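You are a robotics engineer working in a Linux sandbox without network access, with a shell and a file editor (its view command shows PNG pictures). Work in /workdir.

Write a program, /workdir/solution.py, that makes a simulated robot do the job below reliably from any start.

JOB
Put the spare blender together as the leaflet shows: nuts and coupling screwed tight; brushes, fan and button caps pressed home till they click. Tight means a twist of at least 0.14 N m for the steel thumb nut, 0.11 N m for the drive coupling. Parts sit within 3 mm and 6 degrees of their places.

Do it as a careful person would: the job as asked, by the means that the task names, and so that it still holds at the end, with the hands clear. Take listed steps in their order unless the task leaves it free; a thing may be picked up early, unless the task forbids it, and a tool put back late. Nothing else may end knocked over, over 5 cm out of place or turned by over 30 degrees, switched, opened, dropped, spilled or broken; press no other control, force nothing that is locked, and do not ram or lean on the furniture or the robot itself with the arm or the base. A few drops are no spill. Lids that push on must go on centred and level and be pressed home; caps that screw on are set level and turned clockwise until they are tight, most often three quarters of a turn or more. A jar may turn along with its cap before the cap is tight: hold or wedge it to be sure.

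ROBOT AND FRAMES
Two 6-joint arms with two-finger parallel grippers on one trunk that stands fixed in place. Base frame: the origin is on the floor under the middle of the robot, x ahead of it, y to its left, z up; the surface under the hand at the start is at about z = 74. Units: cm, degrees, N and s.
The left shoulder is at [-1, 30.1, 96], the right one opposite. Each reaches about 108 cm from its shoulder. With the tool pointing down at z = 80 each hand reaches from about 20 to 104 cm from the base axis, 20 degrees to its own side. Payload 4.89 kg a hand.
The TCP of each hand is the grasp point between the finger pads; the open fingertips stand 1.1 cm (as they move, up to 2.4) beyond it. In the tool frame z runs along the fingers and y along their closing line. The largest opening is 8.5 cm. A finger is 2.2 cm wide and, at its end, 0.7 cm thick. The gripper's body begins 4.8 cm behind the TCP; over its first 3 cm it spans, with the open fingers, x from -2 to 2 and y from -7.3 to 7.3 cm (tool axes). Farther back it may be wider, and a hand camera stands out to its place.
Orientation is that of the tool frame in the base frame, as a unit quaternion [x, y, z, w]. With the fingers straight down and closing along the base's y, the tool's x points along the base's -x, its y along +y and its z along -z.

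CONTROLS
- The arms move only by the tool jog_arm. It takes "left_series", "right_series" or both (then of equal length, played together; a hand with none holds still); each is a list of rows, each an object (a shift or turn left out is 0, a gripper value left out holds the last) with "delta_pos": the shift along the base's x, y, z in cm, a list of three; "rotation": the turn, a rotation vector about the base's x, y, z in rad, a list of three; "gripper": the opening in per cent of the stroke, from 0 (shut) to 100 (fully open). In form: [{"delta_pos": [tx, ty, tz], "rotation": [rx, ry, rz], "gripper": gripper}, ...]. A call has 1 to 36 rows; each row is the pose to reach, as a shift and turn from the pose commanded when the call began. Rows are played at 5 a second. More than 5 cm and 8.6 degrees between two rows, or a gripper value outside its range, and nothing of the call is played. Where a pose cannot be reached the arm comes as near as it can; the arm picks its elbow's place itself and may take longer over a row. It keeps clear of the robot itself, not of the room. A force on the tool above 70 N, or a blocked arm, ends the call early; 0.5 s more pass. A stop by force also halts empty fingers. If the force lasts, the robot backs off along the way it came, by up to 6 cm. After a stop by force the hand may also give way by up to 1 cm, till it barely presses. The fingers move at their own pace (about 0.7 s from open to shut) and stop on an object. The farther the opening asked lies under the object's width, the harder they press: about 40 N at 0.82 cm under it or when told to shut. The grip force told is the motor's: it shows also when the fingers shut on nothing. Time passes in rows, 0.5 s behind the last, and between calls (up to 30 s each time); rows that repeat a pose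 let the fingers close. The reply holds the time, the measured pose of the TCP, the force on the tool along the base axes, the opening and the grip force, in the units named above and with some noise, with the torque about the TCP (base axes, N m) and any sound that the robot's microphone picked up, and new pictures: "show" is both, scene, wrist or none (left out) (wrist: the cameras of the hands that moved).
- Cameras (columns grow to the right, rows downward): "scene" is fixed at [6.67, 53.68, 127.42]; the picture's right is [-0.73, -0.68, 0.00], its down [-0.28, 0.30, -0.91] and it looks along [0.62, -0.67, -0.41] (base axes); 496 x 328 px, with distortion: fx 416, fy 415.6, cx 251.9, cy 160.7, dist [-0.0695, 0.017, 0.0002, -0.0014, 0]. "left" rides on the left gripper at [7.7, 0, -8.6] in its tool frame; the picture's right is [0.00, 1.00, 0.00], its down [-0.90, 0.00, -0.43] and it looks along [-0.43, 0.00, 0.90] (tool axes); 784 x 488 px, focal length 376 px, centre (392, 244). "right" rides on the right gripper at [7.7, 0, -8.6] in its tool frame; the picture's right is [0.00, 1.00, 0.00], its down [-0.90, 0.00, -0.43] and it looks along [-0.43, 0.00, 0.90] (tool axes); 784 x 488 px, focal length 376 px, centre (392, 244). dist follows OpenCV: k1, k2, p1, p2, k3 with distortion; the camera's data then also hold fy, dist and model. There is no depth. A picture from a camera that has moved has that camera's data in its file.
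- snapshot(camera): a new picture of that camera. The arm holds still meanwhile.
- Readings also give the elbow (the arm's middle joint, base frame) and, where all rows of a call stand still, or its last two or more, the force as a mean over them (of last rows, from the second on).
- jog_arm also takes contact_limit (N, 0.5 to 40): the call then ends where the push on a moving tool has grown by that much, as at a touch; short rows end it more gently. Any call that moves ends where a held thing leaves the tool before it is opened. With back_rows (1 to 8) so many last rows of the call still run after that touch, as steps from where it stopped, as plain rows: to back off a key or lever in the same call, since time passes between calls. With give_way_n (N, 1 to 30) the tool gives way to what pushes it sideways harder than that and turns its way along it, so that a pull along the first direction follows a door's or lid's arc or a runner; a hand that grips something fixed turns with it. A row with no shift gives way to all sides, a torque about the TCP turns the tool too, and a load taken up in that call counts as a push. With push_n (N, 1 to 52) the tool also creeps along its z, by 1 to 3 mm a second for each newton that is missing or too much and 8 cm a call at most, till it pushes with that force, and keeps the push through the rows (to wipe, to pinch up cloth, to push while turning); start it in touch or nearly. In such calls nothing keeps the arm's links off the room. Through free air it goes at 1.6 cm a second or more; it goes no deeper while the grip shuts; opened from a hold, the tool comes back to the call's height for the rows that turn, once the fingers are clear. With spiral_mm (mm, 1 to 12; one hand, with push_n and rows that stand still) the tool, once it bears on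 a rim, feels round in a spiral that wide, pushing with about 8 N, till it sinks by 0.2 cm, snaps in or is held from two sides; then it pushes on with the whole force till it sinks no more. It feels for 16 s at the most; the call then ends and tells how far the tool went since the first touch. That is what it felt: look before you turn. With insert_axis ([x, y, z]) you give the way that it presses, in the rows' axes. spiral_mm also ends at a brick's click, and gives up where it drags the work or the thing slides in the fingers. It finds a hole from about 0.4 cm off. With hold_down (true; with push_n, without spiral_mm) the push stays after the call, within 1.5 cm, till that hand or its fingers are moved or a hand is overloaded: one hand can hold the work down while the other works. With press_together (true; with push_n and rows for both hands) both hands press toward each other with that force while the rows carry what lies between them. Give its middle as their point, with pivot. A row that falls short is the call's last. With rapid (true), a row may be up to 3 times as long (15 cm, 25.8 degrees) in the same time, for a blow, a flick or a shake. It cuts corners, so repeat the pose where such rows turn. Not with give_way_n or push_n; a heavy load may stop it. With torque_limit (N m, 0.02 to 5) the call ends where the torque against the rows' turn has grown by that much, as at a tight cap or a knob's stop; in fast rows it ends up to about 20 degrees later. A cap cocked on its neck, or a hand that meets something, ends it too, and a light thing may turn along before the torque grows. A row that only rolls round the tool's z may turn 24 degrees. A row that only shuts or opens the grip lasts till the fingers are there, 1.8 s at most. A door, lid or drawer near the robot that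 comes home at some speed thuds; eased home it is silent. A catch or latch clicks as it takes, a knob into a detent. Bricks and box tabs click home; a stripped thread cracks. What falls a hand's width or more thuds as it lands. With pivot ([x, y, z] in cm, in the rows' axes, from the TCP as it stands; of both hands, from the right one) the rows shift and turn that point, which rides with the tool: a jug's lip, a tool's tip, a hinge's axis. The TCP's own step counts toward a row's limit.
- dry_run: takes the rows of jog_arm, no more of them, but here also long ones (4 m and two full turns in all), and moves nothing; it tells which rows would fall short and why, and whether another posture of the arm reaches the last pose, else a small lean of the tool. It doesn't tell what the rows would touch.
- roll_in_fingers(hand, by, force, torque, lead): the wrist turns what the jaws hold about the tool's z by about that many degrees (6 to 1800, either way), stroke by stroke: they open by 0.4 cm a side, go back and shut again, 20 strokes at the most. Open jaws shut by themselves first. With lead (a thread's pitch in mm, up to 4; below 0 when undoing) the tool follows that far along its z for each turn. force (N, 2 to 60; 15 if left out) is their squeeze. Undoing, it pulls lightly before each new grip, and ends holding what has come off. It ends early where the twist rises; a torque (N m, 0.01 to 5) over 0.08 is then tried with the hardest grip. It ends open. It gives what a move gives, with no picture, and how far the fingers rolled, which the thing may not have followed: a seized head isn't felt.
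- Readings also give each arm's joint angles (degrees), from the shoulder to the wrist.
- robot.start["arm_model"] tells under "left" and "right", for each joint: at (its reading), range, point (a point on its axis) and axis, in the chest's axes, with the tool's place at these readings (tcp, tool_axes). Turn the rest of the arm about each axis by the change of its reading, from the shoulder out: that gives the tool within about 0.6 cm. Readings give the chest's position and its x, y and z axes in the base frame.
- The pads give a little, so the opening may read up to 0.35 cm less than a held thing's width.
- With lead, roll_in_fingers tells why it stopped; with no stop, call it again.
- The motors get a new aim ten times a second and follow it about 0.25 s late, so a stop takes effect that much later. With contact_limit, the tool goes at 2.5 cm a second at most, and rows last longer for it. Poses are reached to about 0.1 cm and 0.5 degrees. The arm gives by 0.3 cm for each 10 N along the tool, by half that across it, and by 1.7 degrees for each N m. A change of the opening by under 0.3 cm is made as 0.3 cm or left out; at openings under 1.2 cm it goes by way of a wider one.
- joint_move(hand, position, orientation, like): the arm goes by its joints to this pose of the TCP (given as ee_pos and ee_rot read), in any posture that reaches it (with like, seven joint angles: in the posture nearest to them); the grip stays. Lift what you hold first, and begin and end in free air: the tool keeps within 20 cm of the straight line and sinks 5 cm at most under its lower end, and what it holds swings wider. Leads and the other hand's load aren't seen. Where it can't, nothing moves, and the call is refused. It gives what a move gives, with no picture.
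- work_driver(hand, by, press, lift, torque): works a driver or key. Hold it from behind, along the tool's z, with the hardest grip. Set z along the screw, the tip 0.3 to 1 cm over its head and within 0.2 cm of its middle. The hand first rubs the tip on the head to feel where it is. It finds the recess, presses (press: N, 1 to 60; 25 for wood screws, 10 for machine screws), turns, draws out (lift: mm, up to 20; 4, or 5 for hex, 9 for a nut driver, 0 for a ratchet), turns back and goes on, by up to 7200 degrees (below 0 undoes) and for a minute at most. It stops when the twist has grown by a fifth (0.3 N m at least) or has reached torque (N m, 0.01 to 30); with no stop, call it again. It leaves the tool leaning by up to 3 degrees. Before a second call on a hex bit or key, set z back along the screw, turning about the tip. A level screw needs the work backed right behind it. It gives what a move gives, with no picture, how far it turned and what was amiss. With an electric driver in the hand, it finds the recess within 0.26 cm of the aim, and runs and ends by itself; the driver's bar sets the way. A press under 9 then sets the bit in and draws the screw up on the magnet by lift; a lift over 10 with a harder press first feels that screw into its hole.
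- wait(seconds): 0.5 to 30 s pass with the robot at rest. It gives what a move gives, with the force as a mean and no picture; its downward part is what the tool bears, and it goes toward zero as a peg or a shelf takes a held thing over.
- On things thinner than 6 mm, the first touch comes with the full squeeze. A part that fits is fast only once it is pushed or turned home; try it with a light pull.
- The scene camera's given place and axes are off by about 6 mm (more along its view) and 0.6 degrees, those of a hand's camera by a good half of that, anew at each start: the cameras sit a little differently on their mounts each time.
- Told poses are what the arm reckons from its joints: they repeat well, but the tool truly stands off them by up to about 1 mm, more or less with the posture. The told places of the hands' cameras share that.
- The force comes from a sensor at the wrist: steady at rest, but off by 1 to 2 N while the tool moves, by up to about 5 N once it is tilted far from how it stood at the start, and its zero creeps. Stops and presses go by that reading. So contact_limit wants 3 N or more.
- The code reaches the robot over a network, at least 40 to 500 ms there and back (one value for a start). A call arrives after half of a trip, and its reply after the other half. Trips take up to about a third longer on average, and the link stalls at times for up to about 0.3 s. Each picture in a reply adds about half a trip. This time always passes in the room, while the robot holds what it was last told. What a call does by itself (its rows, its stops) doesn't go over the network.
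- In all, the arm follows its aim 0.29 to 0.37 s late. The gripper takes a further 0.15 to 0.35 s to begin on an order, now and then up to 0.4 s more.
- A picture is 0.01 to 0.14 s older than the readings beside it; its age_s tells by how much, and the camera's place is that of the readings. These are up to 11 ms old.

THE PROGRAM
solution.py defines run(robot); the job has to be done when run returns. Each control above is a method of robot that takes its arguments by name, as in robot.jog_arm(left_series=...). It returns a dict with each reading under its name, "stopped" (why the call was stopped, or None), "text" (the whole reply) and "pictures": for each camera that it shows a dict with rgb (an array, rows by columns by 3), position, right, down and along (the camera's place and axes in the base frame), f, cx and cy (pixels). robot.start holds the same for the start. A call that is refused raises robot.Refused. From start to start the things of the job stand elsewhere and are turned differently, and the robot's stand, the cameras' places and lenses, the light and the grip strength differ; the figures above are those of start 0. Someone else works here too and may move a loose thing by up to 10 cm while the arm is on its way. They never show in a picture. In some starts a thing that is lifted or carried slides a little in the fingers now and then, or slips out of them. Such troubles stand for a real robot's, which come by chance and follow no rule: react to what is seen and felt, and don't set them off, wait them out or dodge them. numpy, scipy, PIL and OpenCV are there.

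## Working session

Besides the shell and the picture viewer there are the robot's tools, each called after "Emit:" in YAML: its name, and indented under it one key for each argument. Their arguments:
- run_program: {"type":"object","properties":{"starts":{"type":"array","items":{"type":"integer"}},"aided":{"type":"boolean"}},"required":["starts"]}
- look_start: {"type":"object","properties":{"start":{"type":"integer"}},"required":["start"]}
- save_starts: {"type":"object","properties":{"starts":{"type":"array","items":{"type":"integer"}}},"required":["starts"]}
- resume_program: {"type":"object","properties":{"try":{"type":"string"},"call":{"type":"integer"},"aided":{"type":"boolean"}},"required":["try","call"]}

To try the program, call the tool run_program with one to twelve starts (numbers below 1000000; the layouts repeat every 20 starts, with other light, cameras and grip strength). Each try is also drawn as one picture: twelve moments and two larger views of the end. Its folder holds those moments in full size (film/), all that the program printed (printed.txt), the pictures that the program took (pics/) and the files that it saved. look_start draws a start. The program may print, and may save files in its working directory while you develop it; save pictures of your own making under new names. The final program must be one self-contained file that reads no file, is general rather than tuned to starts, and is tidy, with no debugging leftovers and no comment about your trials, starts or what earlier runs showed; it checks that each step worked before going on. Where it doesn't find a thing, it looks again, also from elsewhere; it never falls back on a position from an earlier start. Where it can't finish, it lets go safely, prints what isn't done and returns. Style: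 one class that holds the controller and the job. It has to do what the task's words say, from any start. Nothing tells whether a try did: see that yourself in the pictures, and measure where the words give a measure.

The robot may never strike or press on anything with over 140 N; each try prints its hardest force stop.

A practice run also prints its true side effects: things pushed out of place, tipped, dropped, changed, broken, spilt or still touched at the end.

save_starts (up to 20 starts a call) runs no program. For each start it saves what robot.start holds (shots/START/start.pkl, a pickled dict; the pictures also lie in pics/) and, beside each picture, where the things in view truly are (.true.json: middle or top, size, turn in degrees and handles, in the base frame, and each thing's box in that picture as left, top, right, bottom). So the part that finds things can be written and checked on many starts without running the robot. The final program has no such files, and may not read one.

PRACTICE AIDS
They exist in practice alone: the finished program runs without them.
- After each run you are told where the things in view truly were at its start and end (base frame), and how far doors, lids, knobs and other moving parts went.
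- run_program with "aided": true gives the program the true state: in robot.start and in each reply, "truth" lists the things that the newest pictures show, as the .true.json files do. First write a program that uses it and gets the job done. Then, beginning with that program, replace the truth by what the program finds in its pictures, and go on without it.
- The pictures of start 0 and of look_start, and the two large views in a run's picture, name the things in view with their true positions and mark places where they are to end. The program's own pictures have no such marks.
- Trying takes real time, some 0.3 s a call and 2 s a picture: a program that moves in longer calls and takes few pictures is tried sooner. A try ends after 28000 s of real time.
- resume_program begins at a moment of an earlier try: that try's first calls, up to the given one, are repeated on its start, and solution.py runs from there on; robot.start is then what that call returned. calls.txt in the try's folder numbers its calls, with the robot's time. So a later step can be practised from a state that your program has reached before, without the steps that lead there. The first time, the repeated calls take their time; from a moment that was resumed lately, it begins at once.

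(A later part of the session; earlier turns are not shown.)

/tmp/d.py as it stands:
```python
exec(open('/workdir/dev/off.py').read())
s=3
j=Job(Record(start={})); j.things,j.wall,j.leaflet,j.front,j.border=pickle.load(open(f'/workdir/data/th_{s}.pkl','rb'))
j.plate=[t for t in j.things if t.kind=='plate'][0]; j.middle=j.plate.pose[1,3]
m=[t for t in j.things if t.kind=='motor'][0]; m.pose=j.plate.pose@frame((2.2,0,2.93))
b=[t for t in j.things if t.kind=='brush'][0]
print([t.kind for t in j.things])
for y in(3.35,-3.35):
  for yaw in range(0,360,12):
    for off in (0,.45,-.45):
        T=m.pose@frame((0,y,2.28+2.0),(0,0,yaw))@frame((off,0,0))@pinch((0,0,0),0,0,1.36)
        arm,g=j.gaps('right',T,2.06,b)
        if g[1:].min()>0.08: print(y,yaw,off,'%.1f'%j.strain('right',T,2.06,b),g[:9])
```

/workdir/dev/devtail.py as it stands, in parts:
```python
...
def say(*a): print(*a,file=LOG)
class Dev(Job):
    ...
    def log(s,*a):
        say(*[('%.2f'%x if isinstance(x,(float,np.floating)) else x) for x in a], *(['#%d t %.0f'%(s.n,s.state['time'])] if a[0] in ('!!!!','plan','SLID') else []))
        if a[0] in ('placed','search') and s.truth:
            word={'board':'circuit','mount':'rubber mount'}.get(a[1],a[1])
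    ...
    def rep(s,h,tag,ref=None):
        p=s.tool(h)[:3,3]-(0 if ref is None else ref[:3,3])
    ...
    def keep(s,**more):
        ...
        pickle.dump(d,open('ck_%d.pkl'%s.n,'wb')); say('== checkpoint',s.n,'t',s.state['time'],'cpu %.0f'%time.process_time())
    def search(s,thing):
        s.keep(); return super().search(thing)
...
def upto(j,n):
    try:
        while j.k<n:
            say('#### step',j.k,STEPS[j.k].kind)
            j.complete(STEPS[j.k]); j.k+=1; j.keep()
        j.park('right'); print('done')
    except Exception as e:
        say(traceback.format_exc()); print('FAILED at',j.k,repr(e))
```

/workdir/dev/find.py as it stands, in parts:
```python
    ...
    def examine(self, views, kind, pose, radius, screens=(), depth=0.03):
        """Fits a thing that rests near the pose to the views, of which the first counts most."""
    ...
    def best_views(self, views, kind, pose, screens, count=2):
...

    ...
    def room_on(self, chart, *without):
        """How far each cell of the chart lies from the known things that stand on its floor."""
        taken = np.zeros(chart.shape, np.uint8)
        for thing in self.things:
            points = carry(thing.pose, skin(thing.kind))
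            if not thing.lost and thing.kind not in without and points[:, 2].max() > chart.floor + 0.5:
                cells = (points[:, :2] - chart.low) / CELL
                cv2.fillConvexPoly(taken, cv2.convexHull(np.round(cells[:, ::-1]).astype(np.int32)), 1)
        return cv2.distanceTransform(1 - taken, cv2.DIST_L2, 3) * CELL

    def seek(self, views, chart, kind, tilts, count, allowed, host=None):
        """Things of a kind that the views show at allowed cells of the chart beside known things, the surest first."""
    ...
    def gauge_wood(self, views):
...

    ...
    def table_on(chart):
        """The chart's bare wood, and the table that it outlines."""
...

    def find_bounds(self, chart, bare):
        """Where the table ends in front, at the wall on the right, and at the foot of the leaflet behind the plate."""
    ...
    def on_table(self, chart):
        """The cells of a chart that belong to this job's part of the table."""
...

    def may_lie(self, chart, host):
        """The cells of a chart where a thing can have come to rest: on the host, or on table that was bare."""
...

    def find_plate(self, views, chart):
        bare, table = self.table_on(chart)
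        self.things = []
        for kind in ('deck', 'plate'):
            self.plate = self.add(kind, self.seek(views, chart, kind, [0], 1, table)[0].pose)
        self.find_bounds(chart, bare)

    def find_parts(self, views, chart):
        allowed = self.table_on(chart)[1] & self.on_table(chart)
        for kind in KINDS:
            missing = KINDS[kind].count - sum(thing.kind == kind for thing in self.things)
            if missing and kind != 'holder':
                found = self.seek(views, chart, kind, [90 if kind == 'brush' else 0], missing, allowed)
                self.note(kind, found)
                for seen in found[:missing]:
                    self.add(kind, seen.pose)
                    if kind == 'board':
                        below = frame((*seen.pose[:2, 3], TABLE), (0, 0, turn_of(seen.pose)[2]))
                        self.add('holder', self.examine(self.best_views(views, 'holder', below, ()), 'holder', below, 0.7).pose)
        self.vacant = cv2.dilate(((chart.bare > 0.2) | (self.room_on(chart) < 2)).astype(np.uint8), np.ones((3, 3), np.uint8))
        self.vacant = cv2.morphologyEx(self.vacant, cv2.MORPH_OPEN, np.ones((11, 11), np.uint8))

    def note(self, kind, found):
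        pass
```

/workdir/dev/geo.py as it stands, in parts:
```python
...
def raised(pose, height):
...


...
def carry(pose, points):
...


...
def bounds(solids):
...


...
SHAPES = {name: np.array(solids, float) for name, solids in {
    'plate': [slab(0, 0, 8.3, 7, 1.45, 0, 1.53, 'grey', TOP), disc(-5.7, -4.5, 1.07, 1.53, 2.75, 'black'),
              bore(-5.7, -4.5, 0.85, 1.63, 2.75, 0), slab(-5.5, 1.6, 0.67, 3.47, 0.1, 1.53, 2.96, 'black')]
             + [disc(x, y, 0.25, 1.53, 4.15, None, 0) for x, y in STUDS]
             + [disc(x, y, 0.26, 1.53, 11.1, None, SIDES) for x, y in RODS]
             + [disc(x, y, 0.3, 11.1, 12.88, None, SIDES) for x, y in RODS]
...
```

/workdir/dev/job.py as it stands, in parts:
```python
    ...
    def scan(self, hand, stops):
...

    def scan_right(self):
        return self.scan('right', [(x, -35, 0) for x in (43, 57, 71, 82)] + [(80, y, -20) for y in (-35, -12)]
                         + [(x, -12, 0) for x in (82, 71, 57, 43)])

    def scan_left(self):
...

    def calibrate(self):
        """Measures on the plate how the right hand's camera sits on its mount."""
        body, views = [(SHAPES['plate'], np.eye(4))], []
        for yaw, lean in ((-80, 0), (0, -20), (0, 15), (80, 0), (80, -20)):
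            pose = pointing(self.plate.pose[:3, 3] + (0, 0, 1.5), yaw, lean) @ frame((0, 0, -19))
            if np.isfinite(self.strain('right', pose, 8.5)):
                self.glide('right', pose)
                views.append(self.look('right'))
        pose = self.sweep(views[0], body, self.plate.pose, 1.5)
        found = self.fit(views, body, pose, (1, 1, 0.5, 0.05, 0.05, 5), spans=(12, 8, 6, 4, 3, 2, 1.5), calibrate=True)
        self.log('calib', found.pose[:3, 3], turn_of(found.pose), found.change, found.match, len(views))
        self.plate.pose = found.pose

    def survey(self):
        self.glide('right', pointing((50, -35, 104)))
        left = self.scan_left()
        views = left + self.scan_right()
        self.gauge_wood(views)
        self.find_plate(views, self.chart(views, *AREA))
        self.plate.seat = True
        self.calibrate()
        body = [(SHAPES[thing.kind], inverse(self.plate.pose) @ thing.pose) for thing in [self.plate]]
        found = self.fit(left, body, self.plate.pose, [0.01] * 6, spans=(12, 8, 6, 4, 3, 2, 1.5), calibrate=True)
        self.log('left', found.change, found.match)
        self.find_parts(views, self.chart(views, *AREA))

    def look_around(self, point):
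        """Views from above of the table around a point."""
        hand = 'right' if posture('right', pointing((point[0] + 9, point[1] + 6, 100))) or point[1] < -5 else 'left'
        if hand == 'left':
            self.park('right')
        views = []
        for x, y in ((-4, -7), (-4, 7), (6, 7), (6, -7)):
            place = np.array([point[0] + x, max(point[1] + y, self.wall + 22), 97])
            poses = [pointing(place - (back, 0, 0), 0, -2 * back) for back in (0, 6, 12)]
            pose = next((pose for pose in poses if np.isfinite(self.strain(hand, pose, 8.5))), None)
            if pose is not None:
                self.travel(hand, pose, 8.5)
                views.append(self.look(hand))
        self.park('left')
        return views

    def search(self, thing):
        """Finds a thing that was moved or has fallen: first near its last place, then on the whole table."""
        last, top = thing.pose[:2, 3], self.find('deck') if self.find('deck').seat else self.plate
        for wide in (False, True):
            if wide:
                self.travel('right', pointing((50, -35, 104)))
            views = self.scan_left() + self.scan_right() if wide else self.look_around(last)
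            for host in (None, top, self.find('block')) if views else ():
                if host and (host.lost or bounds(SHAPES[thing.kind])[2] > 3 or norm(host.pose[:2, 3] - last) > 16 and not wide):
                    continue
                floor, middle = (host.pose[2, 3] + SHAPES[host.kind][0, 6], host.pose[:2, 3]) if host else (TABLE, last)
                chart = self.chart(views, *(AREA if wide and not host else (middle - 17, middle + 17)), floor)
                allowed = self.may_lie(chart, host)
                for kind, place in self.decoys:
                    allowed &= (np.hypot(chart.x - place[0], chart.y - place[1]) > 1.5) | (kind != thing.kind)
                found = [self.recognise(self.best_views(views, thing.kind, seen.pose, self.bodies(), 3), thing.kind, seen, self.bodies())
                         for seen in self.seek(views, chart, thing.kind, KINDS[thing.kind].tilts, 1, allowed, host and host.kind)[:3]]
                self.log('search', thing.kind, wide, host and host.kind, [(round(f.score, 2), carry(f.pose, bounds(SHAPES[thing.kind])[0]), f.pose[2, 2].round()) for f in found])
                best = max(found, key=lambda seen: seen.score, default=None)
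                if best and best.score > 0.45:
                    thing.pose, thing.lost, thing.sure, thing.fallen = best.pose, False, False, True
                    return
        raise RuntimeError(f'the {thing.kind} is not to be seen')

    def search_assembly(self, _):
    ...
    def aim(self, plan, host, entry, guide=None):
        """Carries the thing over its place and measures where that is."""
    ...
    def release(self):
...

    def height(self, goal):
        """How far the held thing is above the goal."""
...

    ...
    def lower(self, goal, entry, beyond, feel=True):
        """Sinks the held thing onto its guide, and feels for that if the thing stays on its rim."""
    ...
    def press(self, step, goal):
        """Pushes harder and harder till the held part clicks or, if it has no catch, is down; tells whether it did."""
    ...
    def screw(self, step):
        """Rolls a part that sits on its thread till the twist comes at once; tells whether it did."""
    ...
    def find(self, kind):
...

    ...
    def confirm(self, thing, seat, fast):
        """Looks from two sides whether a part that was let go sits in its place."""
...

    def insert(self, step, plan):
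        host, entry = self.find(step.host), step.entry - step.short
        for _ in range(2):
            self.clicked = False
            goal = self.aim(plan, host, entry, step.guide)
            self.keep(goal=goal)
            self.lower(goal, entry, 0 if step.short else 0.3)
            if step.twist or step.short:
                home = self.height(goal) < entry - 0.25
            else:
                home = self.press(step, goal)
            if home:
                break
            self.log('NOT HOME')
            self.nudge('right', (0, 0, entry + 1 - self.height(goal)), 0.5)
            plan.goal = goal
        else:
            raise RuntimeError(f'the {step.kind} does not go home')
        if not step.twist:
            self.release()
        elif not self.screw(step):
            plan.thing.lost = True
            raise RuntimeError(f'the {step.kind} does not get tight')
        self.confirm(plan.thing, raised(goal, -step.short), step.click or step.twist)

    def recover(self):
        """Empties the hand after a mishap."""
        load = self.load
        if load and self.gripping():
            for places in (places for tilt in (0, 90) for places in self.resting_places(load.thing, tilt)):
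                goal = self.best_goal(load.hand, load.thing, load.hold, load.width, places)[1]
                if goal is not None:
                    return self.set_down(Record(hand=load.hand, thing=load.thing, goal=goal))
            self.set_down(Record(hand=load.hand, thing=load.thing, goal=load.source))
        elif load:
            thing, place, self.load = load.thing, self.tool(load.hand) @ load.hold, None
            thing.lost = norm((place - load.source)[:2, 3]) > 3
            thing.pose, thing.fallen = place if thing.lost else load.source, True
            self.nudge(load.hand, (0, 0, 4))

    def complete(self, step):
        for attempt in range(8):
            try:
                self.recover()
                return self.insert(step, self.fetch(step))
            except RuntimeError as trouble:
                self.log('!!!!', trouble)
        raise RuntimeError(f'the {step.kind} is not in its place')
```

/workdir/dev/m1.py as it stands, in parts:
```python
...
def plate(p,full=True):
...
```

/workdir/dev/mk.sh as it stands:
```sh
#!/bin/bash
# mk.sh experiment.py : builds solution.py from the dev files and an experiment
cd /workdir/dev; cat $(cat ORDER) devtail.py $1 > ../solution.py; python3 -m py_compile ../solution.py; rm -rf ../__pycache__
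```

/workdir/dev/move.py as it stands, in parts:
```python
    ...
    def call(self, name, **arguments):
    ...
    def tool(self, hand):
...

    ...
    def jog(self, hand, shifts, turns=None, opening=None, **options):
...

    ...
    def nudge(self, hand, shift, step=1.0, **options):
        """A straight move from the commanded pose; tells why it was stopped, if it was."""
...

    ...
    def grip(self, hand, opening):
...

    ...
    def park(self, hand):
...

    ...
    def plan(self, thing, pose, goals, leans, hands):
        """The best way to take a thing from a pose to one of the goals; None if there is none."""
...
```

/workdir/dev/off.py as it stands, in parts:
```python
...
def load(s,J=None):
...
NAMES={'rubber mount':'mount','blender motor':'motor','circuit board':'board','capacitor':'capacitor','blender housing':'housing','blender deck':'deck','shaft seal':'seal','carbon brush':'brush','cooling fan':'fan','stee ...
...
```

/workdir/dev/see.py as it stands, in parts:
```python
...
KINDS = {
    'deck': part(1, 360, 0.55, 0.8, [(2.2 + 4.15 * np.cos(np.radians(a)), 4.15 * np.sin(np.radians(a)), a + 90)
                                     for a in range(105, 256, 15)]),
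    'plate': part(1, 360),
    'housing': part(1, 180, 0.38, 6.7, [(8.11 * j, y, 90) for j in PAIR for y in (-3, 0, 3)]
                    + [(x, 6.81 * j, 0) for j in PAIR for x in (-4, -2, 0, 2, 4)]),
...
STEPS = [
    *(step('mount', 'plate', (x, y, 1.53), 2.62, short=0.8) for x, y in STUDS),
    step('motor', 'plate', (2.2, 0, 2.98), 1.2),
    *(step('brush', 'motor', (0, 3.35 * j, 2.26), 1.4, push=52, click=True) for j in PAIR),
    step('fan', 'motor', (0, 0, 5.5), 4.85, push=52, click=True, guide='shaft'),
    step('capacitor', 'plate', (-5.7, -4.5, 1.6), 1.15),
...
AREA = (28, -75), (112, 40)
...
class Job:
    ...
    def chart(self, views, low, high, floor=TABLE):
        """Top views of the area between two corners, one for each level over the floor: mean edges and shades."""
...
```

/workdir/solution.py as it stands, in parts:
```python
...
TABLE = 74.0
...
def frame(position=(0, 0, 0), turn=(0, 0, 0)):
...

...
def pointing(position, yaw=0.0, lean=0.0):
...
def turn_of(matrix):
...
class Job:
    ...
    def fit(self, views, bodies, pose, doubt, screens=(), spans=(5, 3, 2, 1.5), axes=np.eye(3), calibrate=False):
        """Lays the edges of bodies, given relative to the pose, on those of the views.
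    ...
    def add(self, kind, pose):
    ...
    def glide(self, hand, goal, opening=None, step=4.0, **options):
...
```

```bash
cd /workdir; grep -v '^   down\|^   #\|^   push\|^   grip\|^   lifted' runs/020_start20/log.txt | cut -c1-210 | sed -n 1,40p; grep -n -A14 'step 12' runs/020_start20/log.txt | cut -c1-200 | head -5;  grep 'roll' runs/020_start20/log.txt | cut -c1-330
```

```text
calib [ 73.96 -21.99  73.96] [ 0.01 -0.06 -0.09] [-0.23 -0.18 -0.13 -0.   -0.02  0.12 -0.29  0.01  0.31  0.    0.19  0.05] 0.79 5
left [-0.   -0.   -0.   -0.   -0.    0.    0.28  0.16  0.18  0.22  0.31  0.12] 0.78
   housing [('0.64', (86.7, 10.0)), ('0.25', (84.0, -3.4))]
   motor [('0.47', (84.2, -40.6)), ('0.20', (91.7, -12.7))]
   block [('0.67', (73.6, -5.5)), ('0.39', (89.1, -12.3))]
   board [('0.52', (90.0, -12.0)), ('0.35', (36.5, -28.1))]
   fan [('0.58', (88.3, -26.6)), ('0.25', (105.5, -44.3))]
   coupling [('0.69', (51.3, -43.5)), ('0.15', (75.3, -51.0))]
   seal [('0.75', (59.3, -6.1)), ('0.37', (110.2, -44.8))]
   green [('0.74', (71.1, -34.3)), ('0.08', (91.3, -15.0))]
   blue [('0.71', (66.0, -11.2)), ('0.15', (79.0, -6.7))]
   yellow [('0.70', (63.1, -56.0)), ('0.25', (51.9, -17.3))]
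   red [('0.72', (54.3, -35.9))]
   mount [('0.69', (52.1, 6.1)), ('0.68', (59.9, -18.1)), ('0.65', (82.4, -3.2)), ('0.57', (91.3, -19.2))]
   nut [('0.69', (74.9, -51.2)), ('0.61', (83.3, -11.5)), ('0.35', (96.4, -12.6))]
   capacitor [('0.60', (78.7, -6.6)), ('0.27', (96.3, -9.1))]
   brush [('0.49', (53.2, -19.3)), ('0.46', (55.2, -12.1)), ('0.35', (50.5, -15.9))]
== checkpoint 42 t 60.6 cpu 20
#### step 0 mount
plan mount right 7.64 direct [ 73.45 -24.69  76.29] tool z [ 0. -0. -1.] x [-0.67 -0.74 -0.  ] #42 t 61
seen mount [ 59.91 -18.15  73.93] [ 0.05 -0.02 -0.06] [ 0.   -0.01  0.  ] match 0.83 paint 0.69 spread [0.19 0.46 1.16]
seen mount [ 59.92 -18.12  73.9 ] [ 0.07 -0.   -0.09] [ 0.   -0.02  0.  ] match 0.86 paint 0.70 spread [0.11 0.08 0.27]
held False mount [0.01 0.02 0.  ] [-0.   -0.01 -0.  ] match [0.53] 35
held True mount [-0.  0.  0.] [-0.   -0.01  0.  ] match [0.54 0.54 0.04 0.04] 35
held True mount [-0.    0.    0.02] [ 0.  0. -0.] match [0.43 0.44 0.35 0.23] 15
group [-0.  0.  0.] [-0.01 -0.04 -0.09] match 0.82 402
host plate [-0.  0. -0. -0.  0.  0.] match 0.82 402 spread [0.06 0.09 0.15]
== checkpoint 59 t 100.9 cpu 24
placed mount [-0.02 -0.04  0.11] [ 0.66 -0.73  0.  ] match [0.75 0.75 0.44] 85 paint 0.51
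   TRUTH [([52.2, 6.1, 74.7], 0, 128.0), ([73.5, -24.7, 76.3], 0, -103.0), ([91.3, -19.2, 74.7], 0, -19.0), ([82.5, -3.2, 74.7], 0, -116.0)]
== checkpoint 73 t 120.8 cpu 25
#### step 1 mount
plan mount right 7.68 direct [ 73.46 -19.29  76.29] tool z [ 0.  0. -1.] x [-0.67  0.74 -0.  ] #73 t 121
seen mount [52.11  6.11 73.93] [-0.02  0.01 -0.06] [ 0.   -0.01  0.  ] match 0.83 paint 0.64 spread [0.17 0.46 1.16]
seen mount [52.11  6.12 73.94] [-0.02  0.01 -0.06] [ 0.01 -0.01  0.  ] match 0.85 paint 0.69 spread [0.08 0.1  0.26]
held False mount [-0.02  0.03  0.  ] [ 0.   -0.01 -0.  ] match [0.54] 36
held True mount [-0.  0.  0.] [ 0.   -0.01 -0.  ] match [0.55 0.55 0.07 0.02] 37
held True mount [-0.   -0.   -0.05] [-0.  0.  0.] match [ 0.41  0.41 -0.08 -0.08] 35
group [-0.02  0.01  0.03] [ 0.02 -0.07 -0.1 ] match 0.78 442
host plate [0.   0.   0.   0.04 0.01 0.  ] match 0.78 412 spread [0.06 0.1  0.16]
274:#### step 12 nut
275-plan nut right 9.57 relay [ 90.29 -23.    74.  ] tool z [-0.08 -0.25 -0.97] x [ 0.44 -0.86 -0.26] #446 t 778
276-seen nut [ 83.27 -11.55  73.8 ] [-0.05 -0.02 -0.17] [ 0. -0.  0.] match 0.72 paint 0.53 spread [0.55 0.32 0.99]
277-seen nut [ 83.32 -11.53  73.9 ] [ 0.    0.   -0.07] [ 0.   -0.01 -0.  ] match 0.70 paint 0.53 spread [0.11 0.15 0.25]
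278-   grip #461 p [ 0.04 -0.01  0.01] F [-0.4  1.6  0.4] T [-0.19, -0.05, 0.02] w 2.08 g 35.2
   #497 roll_in_fingers fingers rolled: 1070.0 | strokes: 7
   roll #497 p [ 0.04 -0.03 -0.32] F [0.2 1.2 0.2] T [-0.18, 0.03, -0.04] w 3.05 g 0.1
   #504 roll_in_fingers fingers rolled: 900.0 | strokes: 6
   roll #504 p [-0.04  0.   -0.5 ] F [ 0.5  1.1 -0.1] T [-0.19, 0.07, -0.02] w 2.97 g 0.1
   #508 roll_in_fingers fingers rolled: 201.0 | strokes: 4 | stopped: the twist at the wrist rose to the torque asked for
   roll #508 p [-0.04 -0.02 -0.55] F [ 0.1  0.2 -0.4] T [-0.04, 0.02, -0.03] w 2.97 g 0.1
   #511 roll_in_fingers fingers rolled: 0.0 | strokes: 2 | stopped: the twist at the wrist rose to the torque asked for
   roll #511 p [ 0.04 -0.01 -0.44] F [ 0.8 -0.1 -0.7] T [0.0, 0.11, -0.02] w 2.97 g 0.0
   #570 roll_in_fingers fingers rolled: 1020.0 | strokes: 7
   roll #570 p [ 0.04  0.04 -0.26] F [-0.1 -0.1 -0.2] T [0.0, -0.02, -0.02] w 2.92 g 0.1
   #577 roll_in_fingers fingers rolled: 900.0 | strokes: 6
   roll #577 p [ 0.   -0.03 -0.47] F [0.1 1.2 0.3] T [-0.19, 0.02, -0.03] w 2.97 g 0.1
   #579 roll_in_fingers fingers rolled: 263.0 | strokes: 4 | stopped: the twist at the wrist rose to the torque asked for
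   roll #579 p [-0.03  0.   -0.47] F [-0.2  0.9  0. ] T [-0.14, -0.02, -0.03] w 2.97 g 0.1
   #586 roll_in_fingers fingers rolled: 0.0 | strokes: 2 | stopped: the twist at the wrist rose to the torque asked for
   roll #586 p [ 0.   -0.01 -0.41] F [-0.2  1.  -0.3] T [-0.14, -0.02, -0.02] w 2.97 g 0.0
   #653 roll_in_fingers fingers rolled: 1080.0 | strokes: 7
   roll #653 p [-0.02  0.02 -0.28] F [ 0.2  0.2 -0.7] T [-0.03, 0.04, -0.01] w 4.48 g 0.1
   #656 roll_in_fingers fingers rolled: 304.0 | strokes: 4 | stopped: the twist at the wrist rose to the torque asked for
   roll #656 p [ 0.02 -0.04 -0.45] F [ 0.8  0.2 -0.1] T [-0.05, 0.13, -0.01] w 4.51 g 0.1
   #663 roll_in_fingers fingers rolled: 1.0 | strokes: 2 | stopped: the twist at the wrist rose to the torque asked for
   roll #663 p [-0.01  0.01 -0.36] F [ 0.1  0.7 -0.7] T [-0.11, 0.03, -0.03] w 4.35 g 0.0
```

```bash
cd /workdir; sed -n 494,516p runs/020_start20/calls.txt | cut -c1-260; grep -n -A22 'def screw' solution.py
```

```text
494 871.0 s jog_arm
495 872.4 s jog_arm
496 874.1 s jog_arm
497 939.4 s roll_in_fingers
498 940.6 s jog_arm
499 941.8 s jog_arm
500 943.0 s jog_arm
501 944.3 s jog_arm
502 945.5 s jog_arm
503 946.7 s jog_arm
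504 1008.9 s roll_in_fingers
505 1010.1 s jog_arm
506 1011.4 s jog_arm
507 1012.6 s jog_arm
508 1046.7 s roll_in_fingers
509 1047.9 s jog_arm
510 1049.2 s jog_arm
511 1061.8 s roll_in_fingers
512 1063.2 s jog_arm
513 1064.7 s jog_arm
514 1065.9 s jog_arm
515 1066.1 s snapshot
516 1069.7 s jog_arm
1177:    def screw(self, step):
1178-        """Rolls a part that sits on its thread till the twist comes at once; tells whether it did."""
1179-        hand, rolled = self.load.hand, 0
1180-        self.jog(hand, np.zeros((4, 3)), push_n=8)
1181-        start, load, self.load = self.tool(hand), self.load, None
1182-        load.thing.pose = start @ load.hold
1183-        for _ in range(8):
1184-            reply = self.call('roll_in_fingers', hand=hand, by=1080, force=15, torque=1.35 * step.twist, lead=1.0)
1185-            self.rep(hand, 'roll', start)
1186-            rolled += reply['fingers rolled']
1187-            if reply['stopped'] and (reply['fingers rolled'] < 45 or 'torque' not in reply['stopped']):
1188-                break
1189-            self.settle(hand, turned(raised(start, -min(rolled / 3600, 0.45)), (0, 0, turn_of(self.tool(hand) @ inverse(start))[2])))
1190-        self.grip(hand, load.width + 0.7)
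1191-        self.nudge(hand, (0, 0, 3))
1192-        return 'torque' in (reply['stopped'] or '')
1193-
1194-    def find(self, kind):
1195-        return next(thing for thing in self.things if thing.kind == kind)
1196-
1197-    def set_down(self, plan):
1198-        hand, thing = plan.hand, plan.thing
1199-        if thing.kind == 'brush':
```

```bash
cd /workdir/dev; python3 - <<'EOF'
p='job.py'; s=open(p).read()
old=s[s.index("    def screw(self, step):"):s.index("    def find(self, kind):")]
new='''    def screw(self, step):
        """Rolls a part down its thread till the twist comes at once; undoes it if that comes too soon or never."""
        hand, rolled, start = self.load.hand, 0, self.tool(self.load.hand)
        self.jog(hand, np.zeros((4, 3)), push_n=8)
        for _ in range(5):
            reply = self.call('roll_in_fingers', hand=hand, by=1440, force=15, torque=1.35 * step.twist, lead=1.0)
            self.rep(hand, 'roll', start)
            rolled, tight = rolled + reply['fingers rolled'], 'torque' in (reply['stopped'] or '')
            if reply['stopped'] and (not tight or reply['fingers rolled'] < 45):
                break
        if tight and rolled > 720:
            return True
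        self.call('roll_in_fingers', hand=hand, by=-min(rolled + 360, 1800), force=30, lead=-1.0)
        self.rep(hand, 'undone', start)
        self.grip(hand, self.load.width - KINDS[step.kind].squeeze)
        return False

'''
s=s.replace(old,new)
old=s[s.index("    def insert(self, step, plan):"):s.index("    def recover(self):")]
new='''    def insert(self, step, plan):
        host, entry = self.find(step.host), step.entry - step.short
        for _ in range(3):
            self.clicked = False
            goal = plan.goal = self.aim(plan, host, entry, step.guide)
            self.keep(goal=goal)
            self.lower(goal, entry, 0 if step.short else 0.3)
            if step.twist or step.short:
                home = self.height(goal) < entry - 0.25 and (not step.twist or self.screw(step))
            else:
                home = self.press(step, goal)
            if not home:
                self.log('NOT HOME')
            if home or self.nudge('right', (0, 0, entry + 1 - self.height(goal)), 0.5, contact_limit=12):
                self.release()
                return self.confirm(plan.thing, raised(goal, -step.short), home and (step.click or step.twist))
        raise RuntimeError(f'the {step.kind} does not go home')

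'''
s=s.replace(old,new)
s=s.replace('''        raise RuntimeError(f'the {step.kind} is not in its place')
''','''        raise RuntimeError(f'the {step.kind} could not be put in')

    def withdraw(self):
        """Sets down what is still held and takes the hands away from the work."""
        for action in (self.recover, self.let_go, lambda: self.park('right'), lambda: self.park('left')):
            try:
                action()
            except RuntimeError as trouble:
                print(f'While withdrawing: {trouble}.')

    def let_go(self):
        if self.load:
            self.nudge(self.load.hand, (0, 0, -18), contact_limit=8)
            self.release()

    def run(self):
        done = 0
        try:
            self.survey()
            for step in STEPS:
                self.complete(step)
                done += 1
            print('The blender is put together.')
        except RuntimeError as trouble:
            print(f'Not finished: {trouble}. Still to be put in: {", ".join(step.kind for step in STEPS[done:])}.')
        if self.wall is not None:
            self.withdraw()
''')
open(p,'w').write(s)
EOF
tail -50 job.py | head -30; cat > /tmp/sv.py <<'EOF'
exec(open('/workdir/dev/off.py').read())
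import sys
Job.log=lambda s,*a: None
out=[]
def note(s,kind,found): out.append((kind,[round(float(f.score),2) for f in found[:KINDS[kind].count+1]]))
Job.note=note
for s in map(int,sys.argv[1:]):
    t0=time.time(); j,vs,truth=load(s); out.clear()
    ch=j.chart(vs,*AREA)
    bare,table=j.table_on(ch); j.things=[]
    sc=[]
    for kind in ('deck','plate'):
        f=j.seek(vs,ch,kind,[0],1,table); sc.append([round(float(x.score),2) for x in f[:2]]); j.plate=j.add(kind,f[0].pose)
    j.find_bounds(ch,bare); j.find_parts(vs,ch)
    err=[]
    for t in truth:
        k=NAMES.get(t['name'])
        if k:
            d=min((norm(carry(x.pose,bounds(SHAPES[k])[0])[:2]-t['centre'][:2]) for x in j.things if x.kind==k),default=99)
            if d>.6: err.append((k,round(d,1)))
    low=min((v[KINDS[k].count-1] if len(v)>=KINDS[k].count else 0,k) for k,v in out)
    mar=min(((v[KINDS[k].count-1]-v[KINDS[k].count]).__round__(2),k) for k,v in out if len(v)>KINDS[k].count)
    print(s,len(j.things),'deck/plate',sc,'err',err,'low',low,'margin',mar,'%.0fs'%(time.time()-t0),flush=True)
EOF
(python3 /tmp/sv.py 0 1 2 3 4 5 6 7 8 9 > /tmp/sv_a.txt 2>&1 &) ; python3 /tmp/sv.py 10 11 12 13 14 15 16 17 18 19; sleep 5; cat /tmp/sv_a.txt
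```

```text
    def recover(self):
        """Empties the hand after a mishap."""
        load = self.load
        if load and self.gripping():
            for places in (places for tilt in (0, 90) for places in self.resting_places(load.thing, tilt)):
                goal = self.best_goal(load.hand, load.thing, load.hold, load.width, places)[1]
                if goal is not None:
                    return self.set_down(Record(hand=load.hand, thing=load.thing, goal=goal))
            self.set_down(Record(hand=load.hand, thing=load.thing, goal=load.source))
        elif load:
            thing, place, self.load = load.thing, self.tool(load.hand) @ load.hold, None
            thing.lost = norm((place - load.source)[:2, 3]) > 3
            thing.pose, thing.fallen = place if thing.lost else load.source, True
            self.nudge(load.hand, (0, 0, 4))

    def complete(self, step):
        for attempt in range(8):
            try:
                self.recover()
                return self.insert(step, self.fetch(step))
            except RuntimeError as trouble:
                self.log('!!!!', trouble)
        raise RuntimeError(f'the {step.kind} could not be put in')

    def withdraw(self):
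        """Sets down what is still held and takes the hands away from the work."""
        for action in (self.recover, self.let_go, lambda: self.park('right'), lambda: self.park('left')):
            try:
                action()
10 23 deck/plate [[0.76, 0.33], [0.6, 0.23]] err [('board', np.float64(0.8))] low (0.47, 'brush') margin (0.17, 'brush') 12s
11 23 deck/plate [[0.75, 0.3], [0.53, 0.21]] err [('mount', np.float64(0.7)), ('mount', np.float64(0.6)), ('mount', np.float64(0.7)), ('mount', np.float64(0.8)), ('board', np.float64(1.1)), ('housing', np.float64(0.7)), ('seal', np.float64(0.7)), ('brush', np.float64(0.7)), ('nut', np.float64(0.7))] low (0.42, 'brush') margin (0.16, 'brush') 12s
12 23 deck/plate [[0.77, 0.32], [0.59, 0.19]] err [] low (0.47, 'brush') margin (0.15, 'brush') 13s
13 23 deck/plate [[0.7, 0.42], [0.55, 0.2]] err [('mount', np.float64(0.7)), ('mount', np.float64(0.6)), ('capacitor', np.float64(0.8)), ('brush', np.float64(0.7)), ('nut', np.float64(0.8))] low (0.39, 'brush') margin (0.16, 'nut') 12s
14 23 deck/plate [[0.74, 0.28], [0.5, 0.12]] err [('board', np.float64(0.8))] low (0.44, 'brush') margin (0.13, 'brush') 11s
15 23 deck/plate [[0.75, 0.32], [0.58, 0.21]] err [('board', np.float64(0.7))] low (0.45, 'brush') margin (0.14, 'brush') 11s
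16 23 deck/plate [[0.66, 0.31], [0.53, 0.18]] err [('mount', np.float64(0.8)), ('mount', np.float64(0.8)), ('mount', np.float64(0.8)), ('seal', np.float64(1.0)), ('brush', np.float64(0.6)), ('brush', np.float64(0.7)), ('fan', np.float64(0.8)), ('coupling', np.float64(0.7))] low (0.35, 'brush') margin (0.1, 'block') 12s
17 23 deck/plate [[0.69, 0.34], [0.58, 0.24]] err [] low (0.36, 'brush') margin (0.07, 'brush') 12s
18 23 deck/plate [[0.77, 0.32], [0.58, 0.19]] err [('board', np.float64(0.9))] low (0.49, 'brush') margin (0.23, 'board') 12s
19 23 deck/plate [[0.74, 0.32], [0.56, 0.2]] err [('board', np.float64(0.7))] low (0.46, 'brush') margin (0.21, 'block') 11s
0 23 deck/plate [[0.73, 0.36], [0.6, 0.17]] err [('board', np.float64(0.6)), ('brush', np.float64(0.7)), ('nut', np.float64(0.8))] low (0.37, 'brush') margin (0.1, 'brush') 12s
1 23 deck/plate [[0.75, 0.34], [0.62, 0.19]] err [('board', np.float64(0.8))] low (0.43, 'brush') margin (0.15, 'brush') 12s
2 23 deck/plate [[0.73, 0.34], [0.56, 0.14]] err [('mount', np.float64(0.7)), ('mount', np.float64(0.7)), ('mount', np.float64(0.8)), ('mount', np.float64(0.7)), ('capacitor', np.float64(0.7)), ('housing', np.float64(0.6)), ('seal', np.float64(0.6)), ('brush', np.float64(0.6)), ('brush', np.float64(0.7)), ('green', np.float64(0.6))] low (0.4, 'brush') margin (0.13, 'block') 13s
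3 23 deck/plate [[0.76, 0.33], [0.59, 0.19]] err [('board', np.float64(0.8))] low (0.47, 'brush') margin (0.16, 'brush') 11s
4 23 deck/plate [[0.74, 0.3], [0.53, 0.18]] err [] low (0.43, 'brush') margin (0.12, 'brush') 11s
5 23 deck/plate [[0.69, 0.3], [0.5, 0.2]] err [('board', np.float64(1.0)), ('deck', np.float64(0.7)), ('nut', np.float64(0.9)), ('nut', np.float64(0.9))] low (0.41, 'brush') margin (0.08, 'brush') 11s
6 23 deck/plate [[0.78, 0.32], [0.57, 0.18]] err [] low (0.48, 'brush') margin (0.18, 'nut') 12s
7 23 deck/plate [[0.77, 0.33], [0.59, 0.21]] err [('board', np.float64(0.6))] low (0.41, 'brush') margin (0.12, 'brush') 12s
8 23 deck/plate [[0.77, 0.32], [0.59, 0.17]] err [('board', np.float64(0.7))] low (0.47, 'brush') margin (0.13, 'brush') 11s
9 23 deck/plate [[0.73, 0.34], [0.58, 0.2]] err [('mount', np.float64(0.7)), ('mount', np.float64(0.7)), ('mount', np.float64(0.8)), ('mount', np.float64(0.8)), ('motor', np.float64(0.6)), ('board', np.float64(1.3)), ('capacitor', np.float64(0.7)), ('housing', np.float64(0.8)), ('deck', np.float64(0.7)), ('seal', np.float64(0.8)), ('brush', np.float64(0.7)), ('brush', np.float64(0.8)), ('fan', np.float64(0.7)), ('nut', np.float64(0.6)), ('nut', np.float64(0.7)), ('coupling', np.float64(0.8))] low (0.43, 'motor') margin (0.18, 'brush') 12s
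```

```bash
cd /workdir/dev; python3 - <<'EOF'
p='find.py'; s=open(p).read()
old=s[s.index("    def find_plate(self, views, chart):"):s.index("    def note(self")]
new='''    def find_plate(self, views, chart):
        """Finds the plate, after the deck that looks much like it; tells whether both are there."""
        bare, table = self.table_on(chart)
        self.things = []
        for kind in ('deck', 'plate'):
            found = self.seek(views, chart, kind, [0], 1, table)
            if not found or found[0].score < 0.38:
                return False
            self.plate = self.add(kind, found[0].pose)
        self.find_bounds(chart, bare)
        return True

    def find_holder(self, views, board):
        """Finds the holder under a standing board."""
        below = frame((*board[:2, 3], TABLE), (0, 0, turn_of(board)[2]))
        self.things = [thing for thing in self.things if thing.kind != 'holder']
        self.add('holder', self.examine(self.best_views(views, 'holder', below, ()), 'holder', below, 0.7).pose)

    def find_parts(self, views, chart):
        allowed = self.table_on(chart)[1] & self.on_table(chart)
        for kind in (kind for kind in KINDS if kind not in ('deck', 'plate', 'holder')):
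            found = self.seek(views, chart, kind, [90 if kind == 'brush' else 0], KINDS[kind].count, allowed)
            self.note(kind, found)
            for number in range(KINDS[kind].count):
                if number >= len(found) or found[number].score < 0.2:
                    self.add(kind, self.plate.pose).lost = True
                elif self.add(kind, found[number].pose).kind == 'board':
                    self.find_holder(views, found[number].pose)
        self.vacant = cv2.dilate(((chart.bare > 0.2) | (self.room_on(chart) < 2)).astype(np.uint8), np.ones((3, 3), np.uint8))
        self.vacant = cv2.morphologyEx(self.vacant, cv2.MORPH_OPEN, np.ones((11, 11), np.uint8))

'''
s=s.replace(old,new)
open(p,'w').write(s)
p='job.py'; s=open(p).read()
old=s[s.index("    def scan_right(self):"):s.index("    def calibrate(self):")]
new='''    def scan_table(self, back=0):
        """Views of the whole table by the left hand, then by the right one."""
        rows = np.array([43, 57, 71, 82]) - back
        self.glide('right', pointing((50, -35, 104)))
        views = self.scan('left', [(x, 12, 0) for x in rows] + [(80 - back, 12, -20)])
        self.glide('left', pointing((42, 45, 108)))
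        return views + self.scan('right', [(x, -35, 0) for x in rows] + [(80 - back, y, -20) for y in (-35, -12)]
                                 + [(x, -12, 0) for x in rows[::-1]])

'''
s=s.replace(old,new)
old=s[s.index("    def survey(self):"):s.index("    def look_around(self")]
new='''    def survey(self):
        for back in (0, 7):
            views = self.scan_table(back)
            self.gauge_wood(views)
            if self.find_plate(views, self.chart(views, *AREA)):
                break
        else:
            raise RuntimeError('the base plate and the deck are not to be seen')
        self.plate.seat = True
        self.calibrate()
        found = self.fit([view for view in views if view.hand == 'left'], [(SHAPES['plate'], np.eye(4))], self.plate.pose,
                         [0.01] * 6, spans=(12, 8, 6, 4, 3, 2, 1.5), calibrate=True)
        self.log('left', found.change, found.match)
        self.find_parts(views, self.chart(views, *AREA))

'''
s=s.replace(old,new)
s=s.replace("views = self.scan_left() + self.scan_right() if wide else self.look_around(last)","views = self.scan_table() if wide else self.look_around(last)")
s=s.replace("""                allowed = self.may_lie(chart, host)
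""","""                allowed = self.may_lie(chart, host) if host or thing.sure or not wide else self.on_table(chart)
""")
s=s.replace("""                    thing.pose, thing.lost, thing.sure, thing.fallen = best.pose, False, False, True
""","""                    thing.pose, thing.lost, thing.sure, thing.fallen = best.pose, False, False, True
                    if thing.kind == 'board':
                        self.find_holder(views, best.pose)
""")
s=s.replace("""            for thing in self.things:
                if thing.lost:
""","""            for thing in list(self.things):
                if thing.lost:
""")
open(p,'w').write(s)
EOF
cat > x1.py <<'EOF'
def run(robot):
    j=Dev(robot)
    try: j.run()
    except Exception as e: say(traceback.format_exc()); print('CRASH',repr(e))
EOF
python3 - <<'EOF'
p='/workdir/dev/devtail.py'; s=open(p).read()
s=s.replace("""    def search(s,thing):""","""    def complete(s,step):
        s.k=[x is step for x in STEPS].index(True); s.keep(); say('#### step',s.k,step.kind); return super().complete(step)
    def search(s,thing):""")
s=s.replace("""            say('#### step',j.k,STEPS[j.k].kind)
            j.complete(STEPS[j.k]); j.k+=1; j.keep()""","""            j.complete(STEPS[j.k]); j.k+=1""")
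open(p,'w').write(s)
EOF
./mk.sh x1.py; python3 -m pyflakes ../solution.py 2>/dev/null | head; free -m
```

```text
               total        used        free      shared  buff/cache   available
Mem:            3984         350        3425          13         432        3634
Swap:              0           0           0
```

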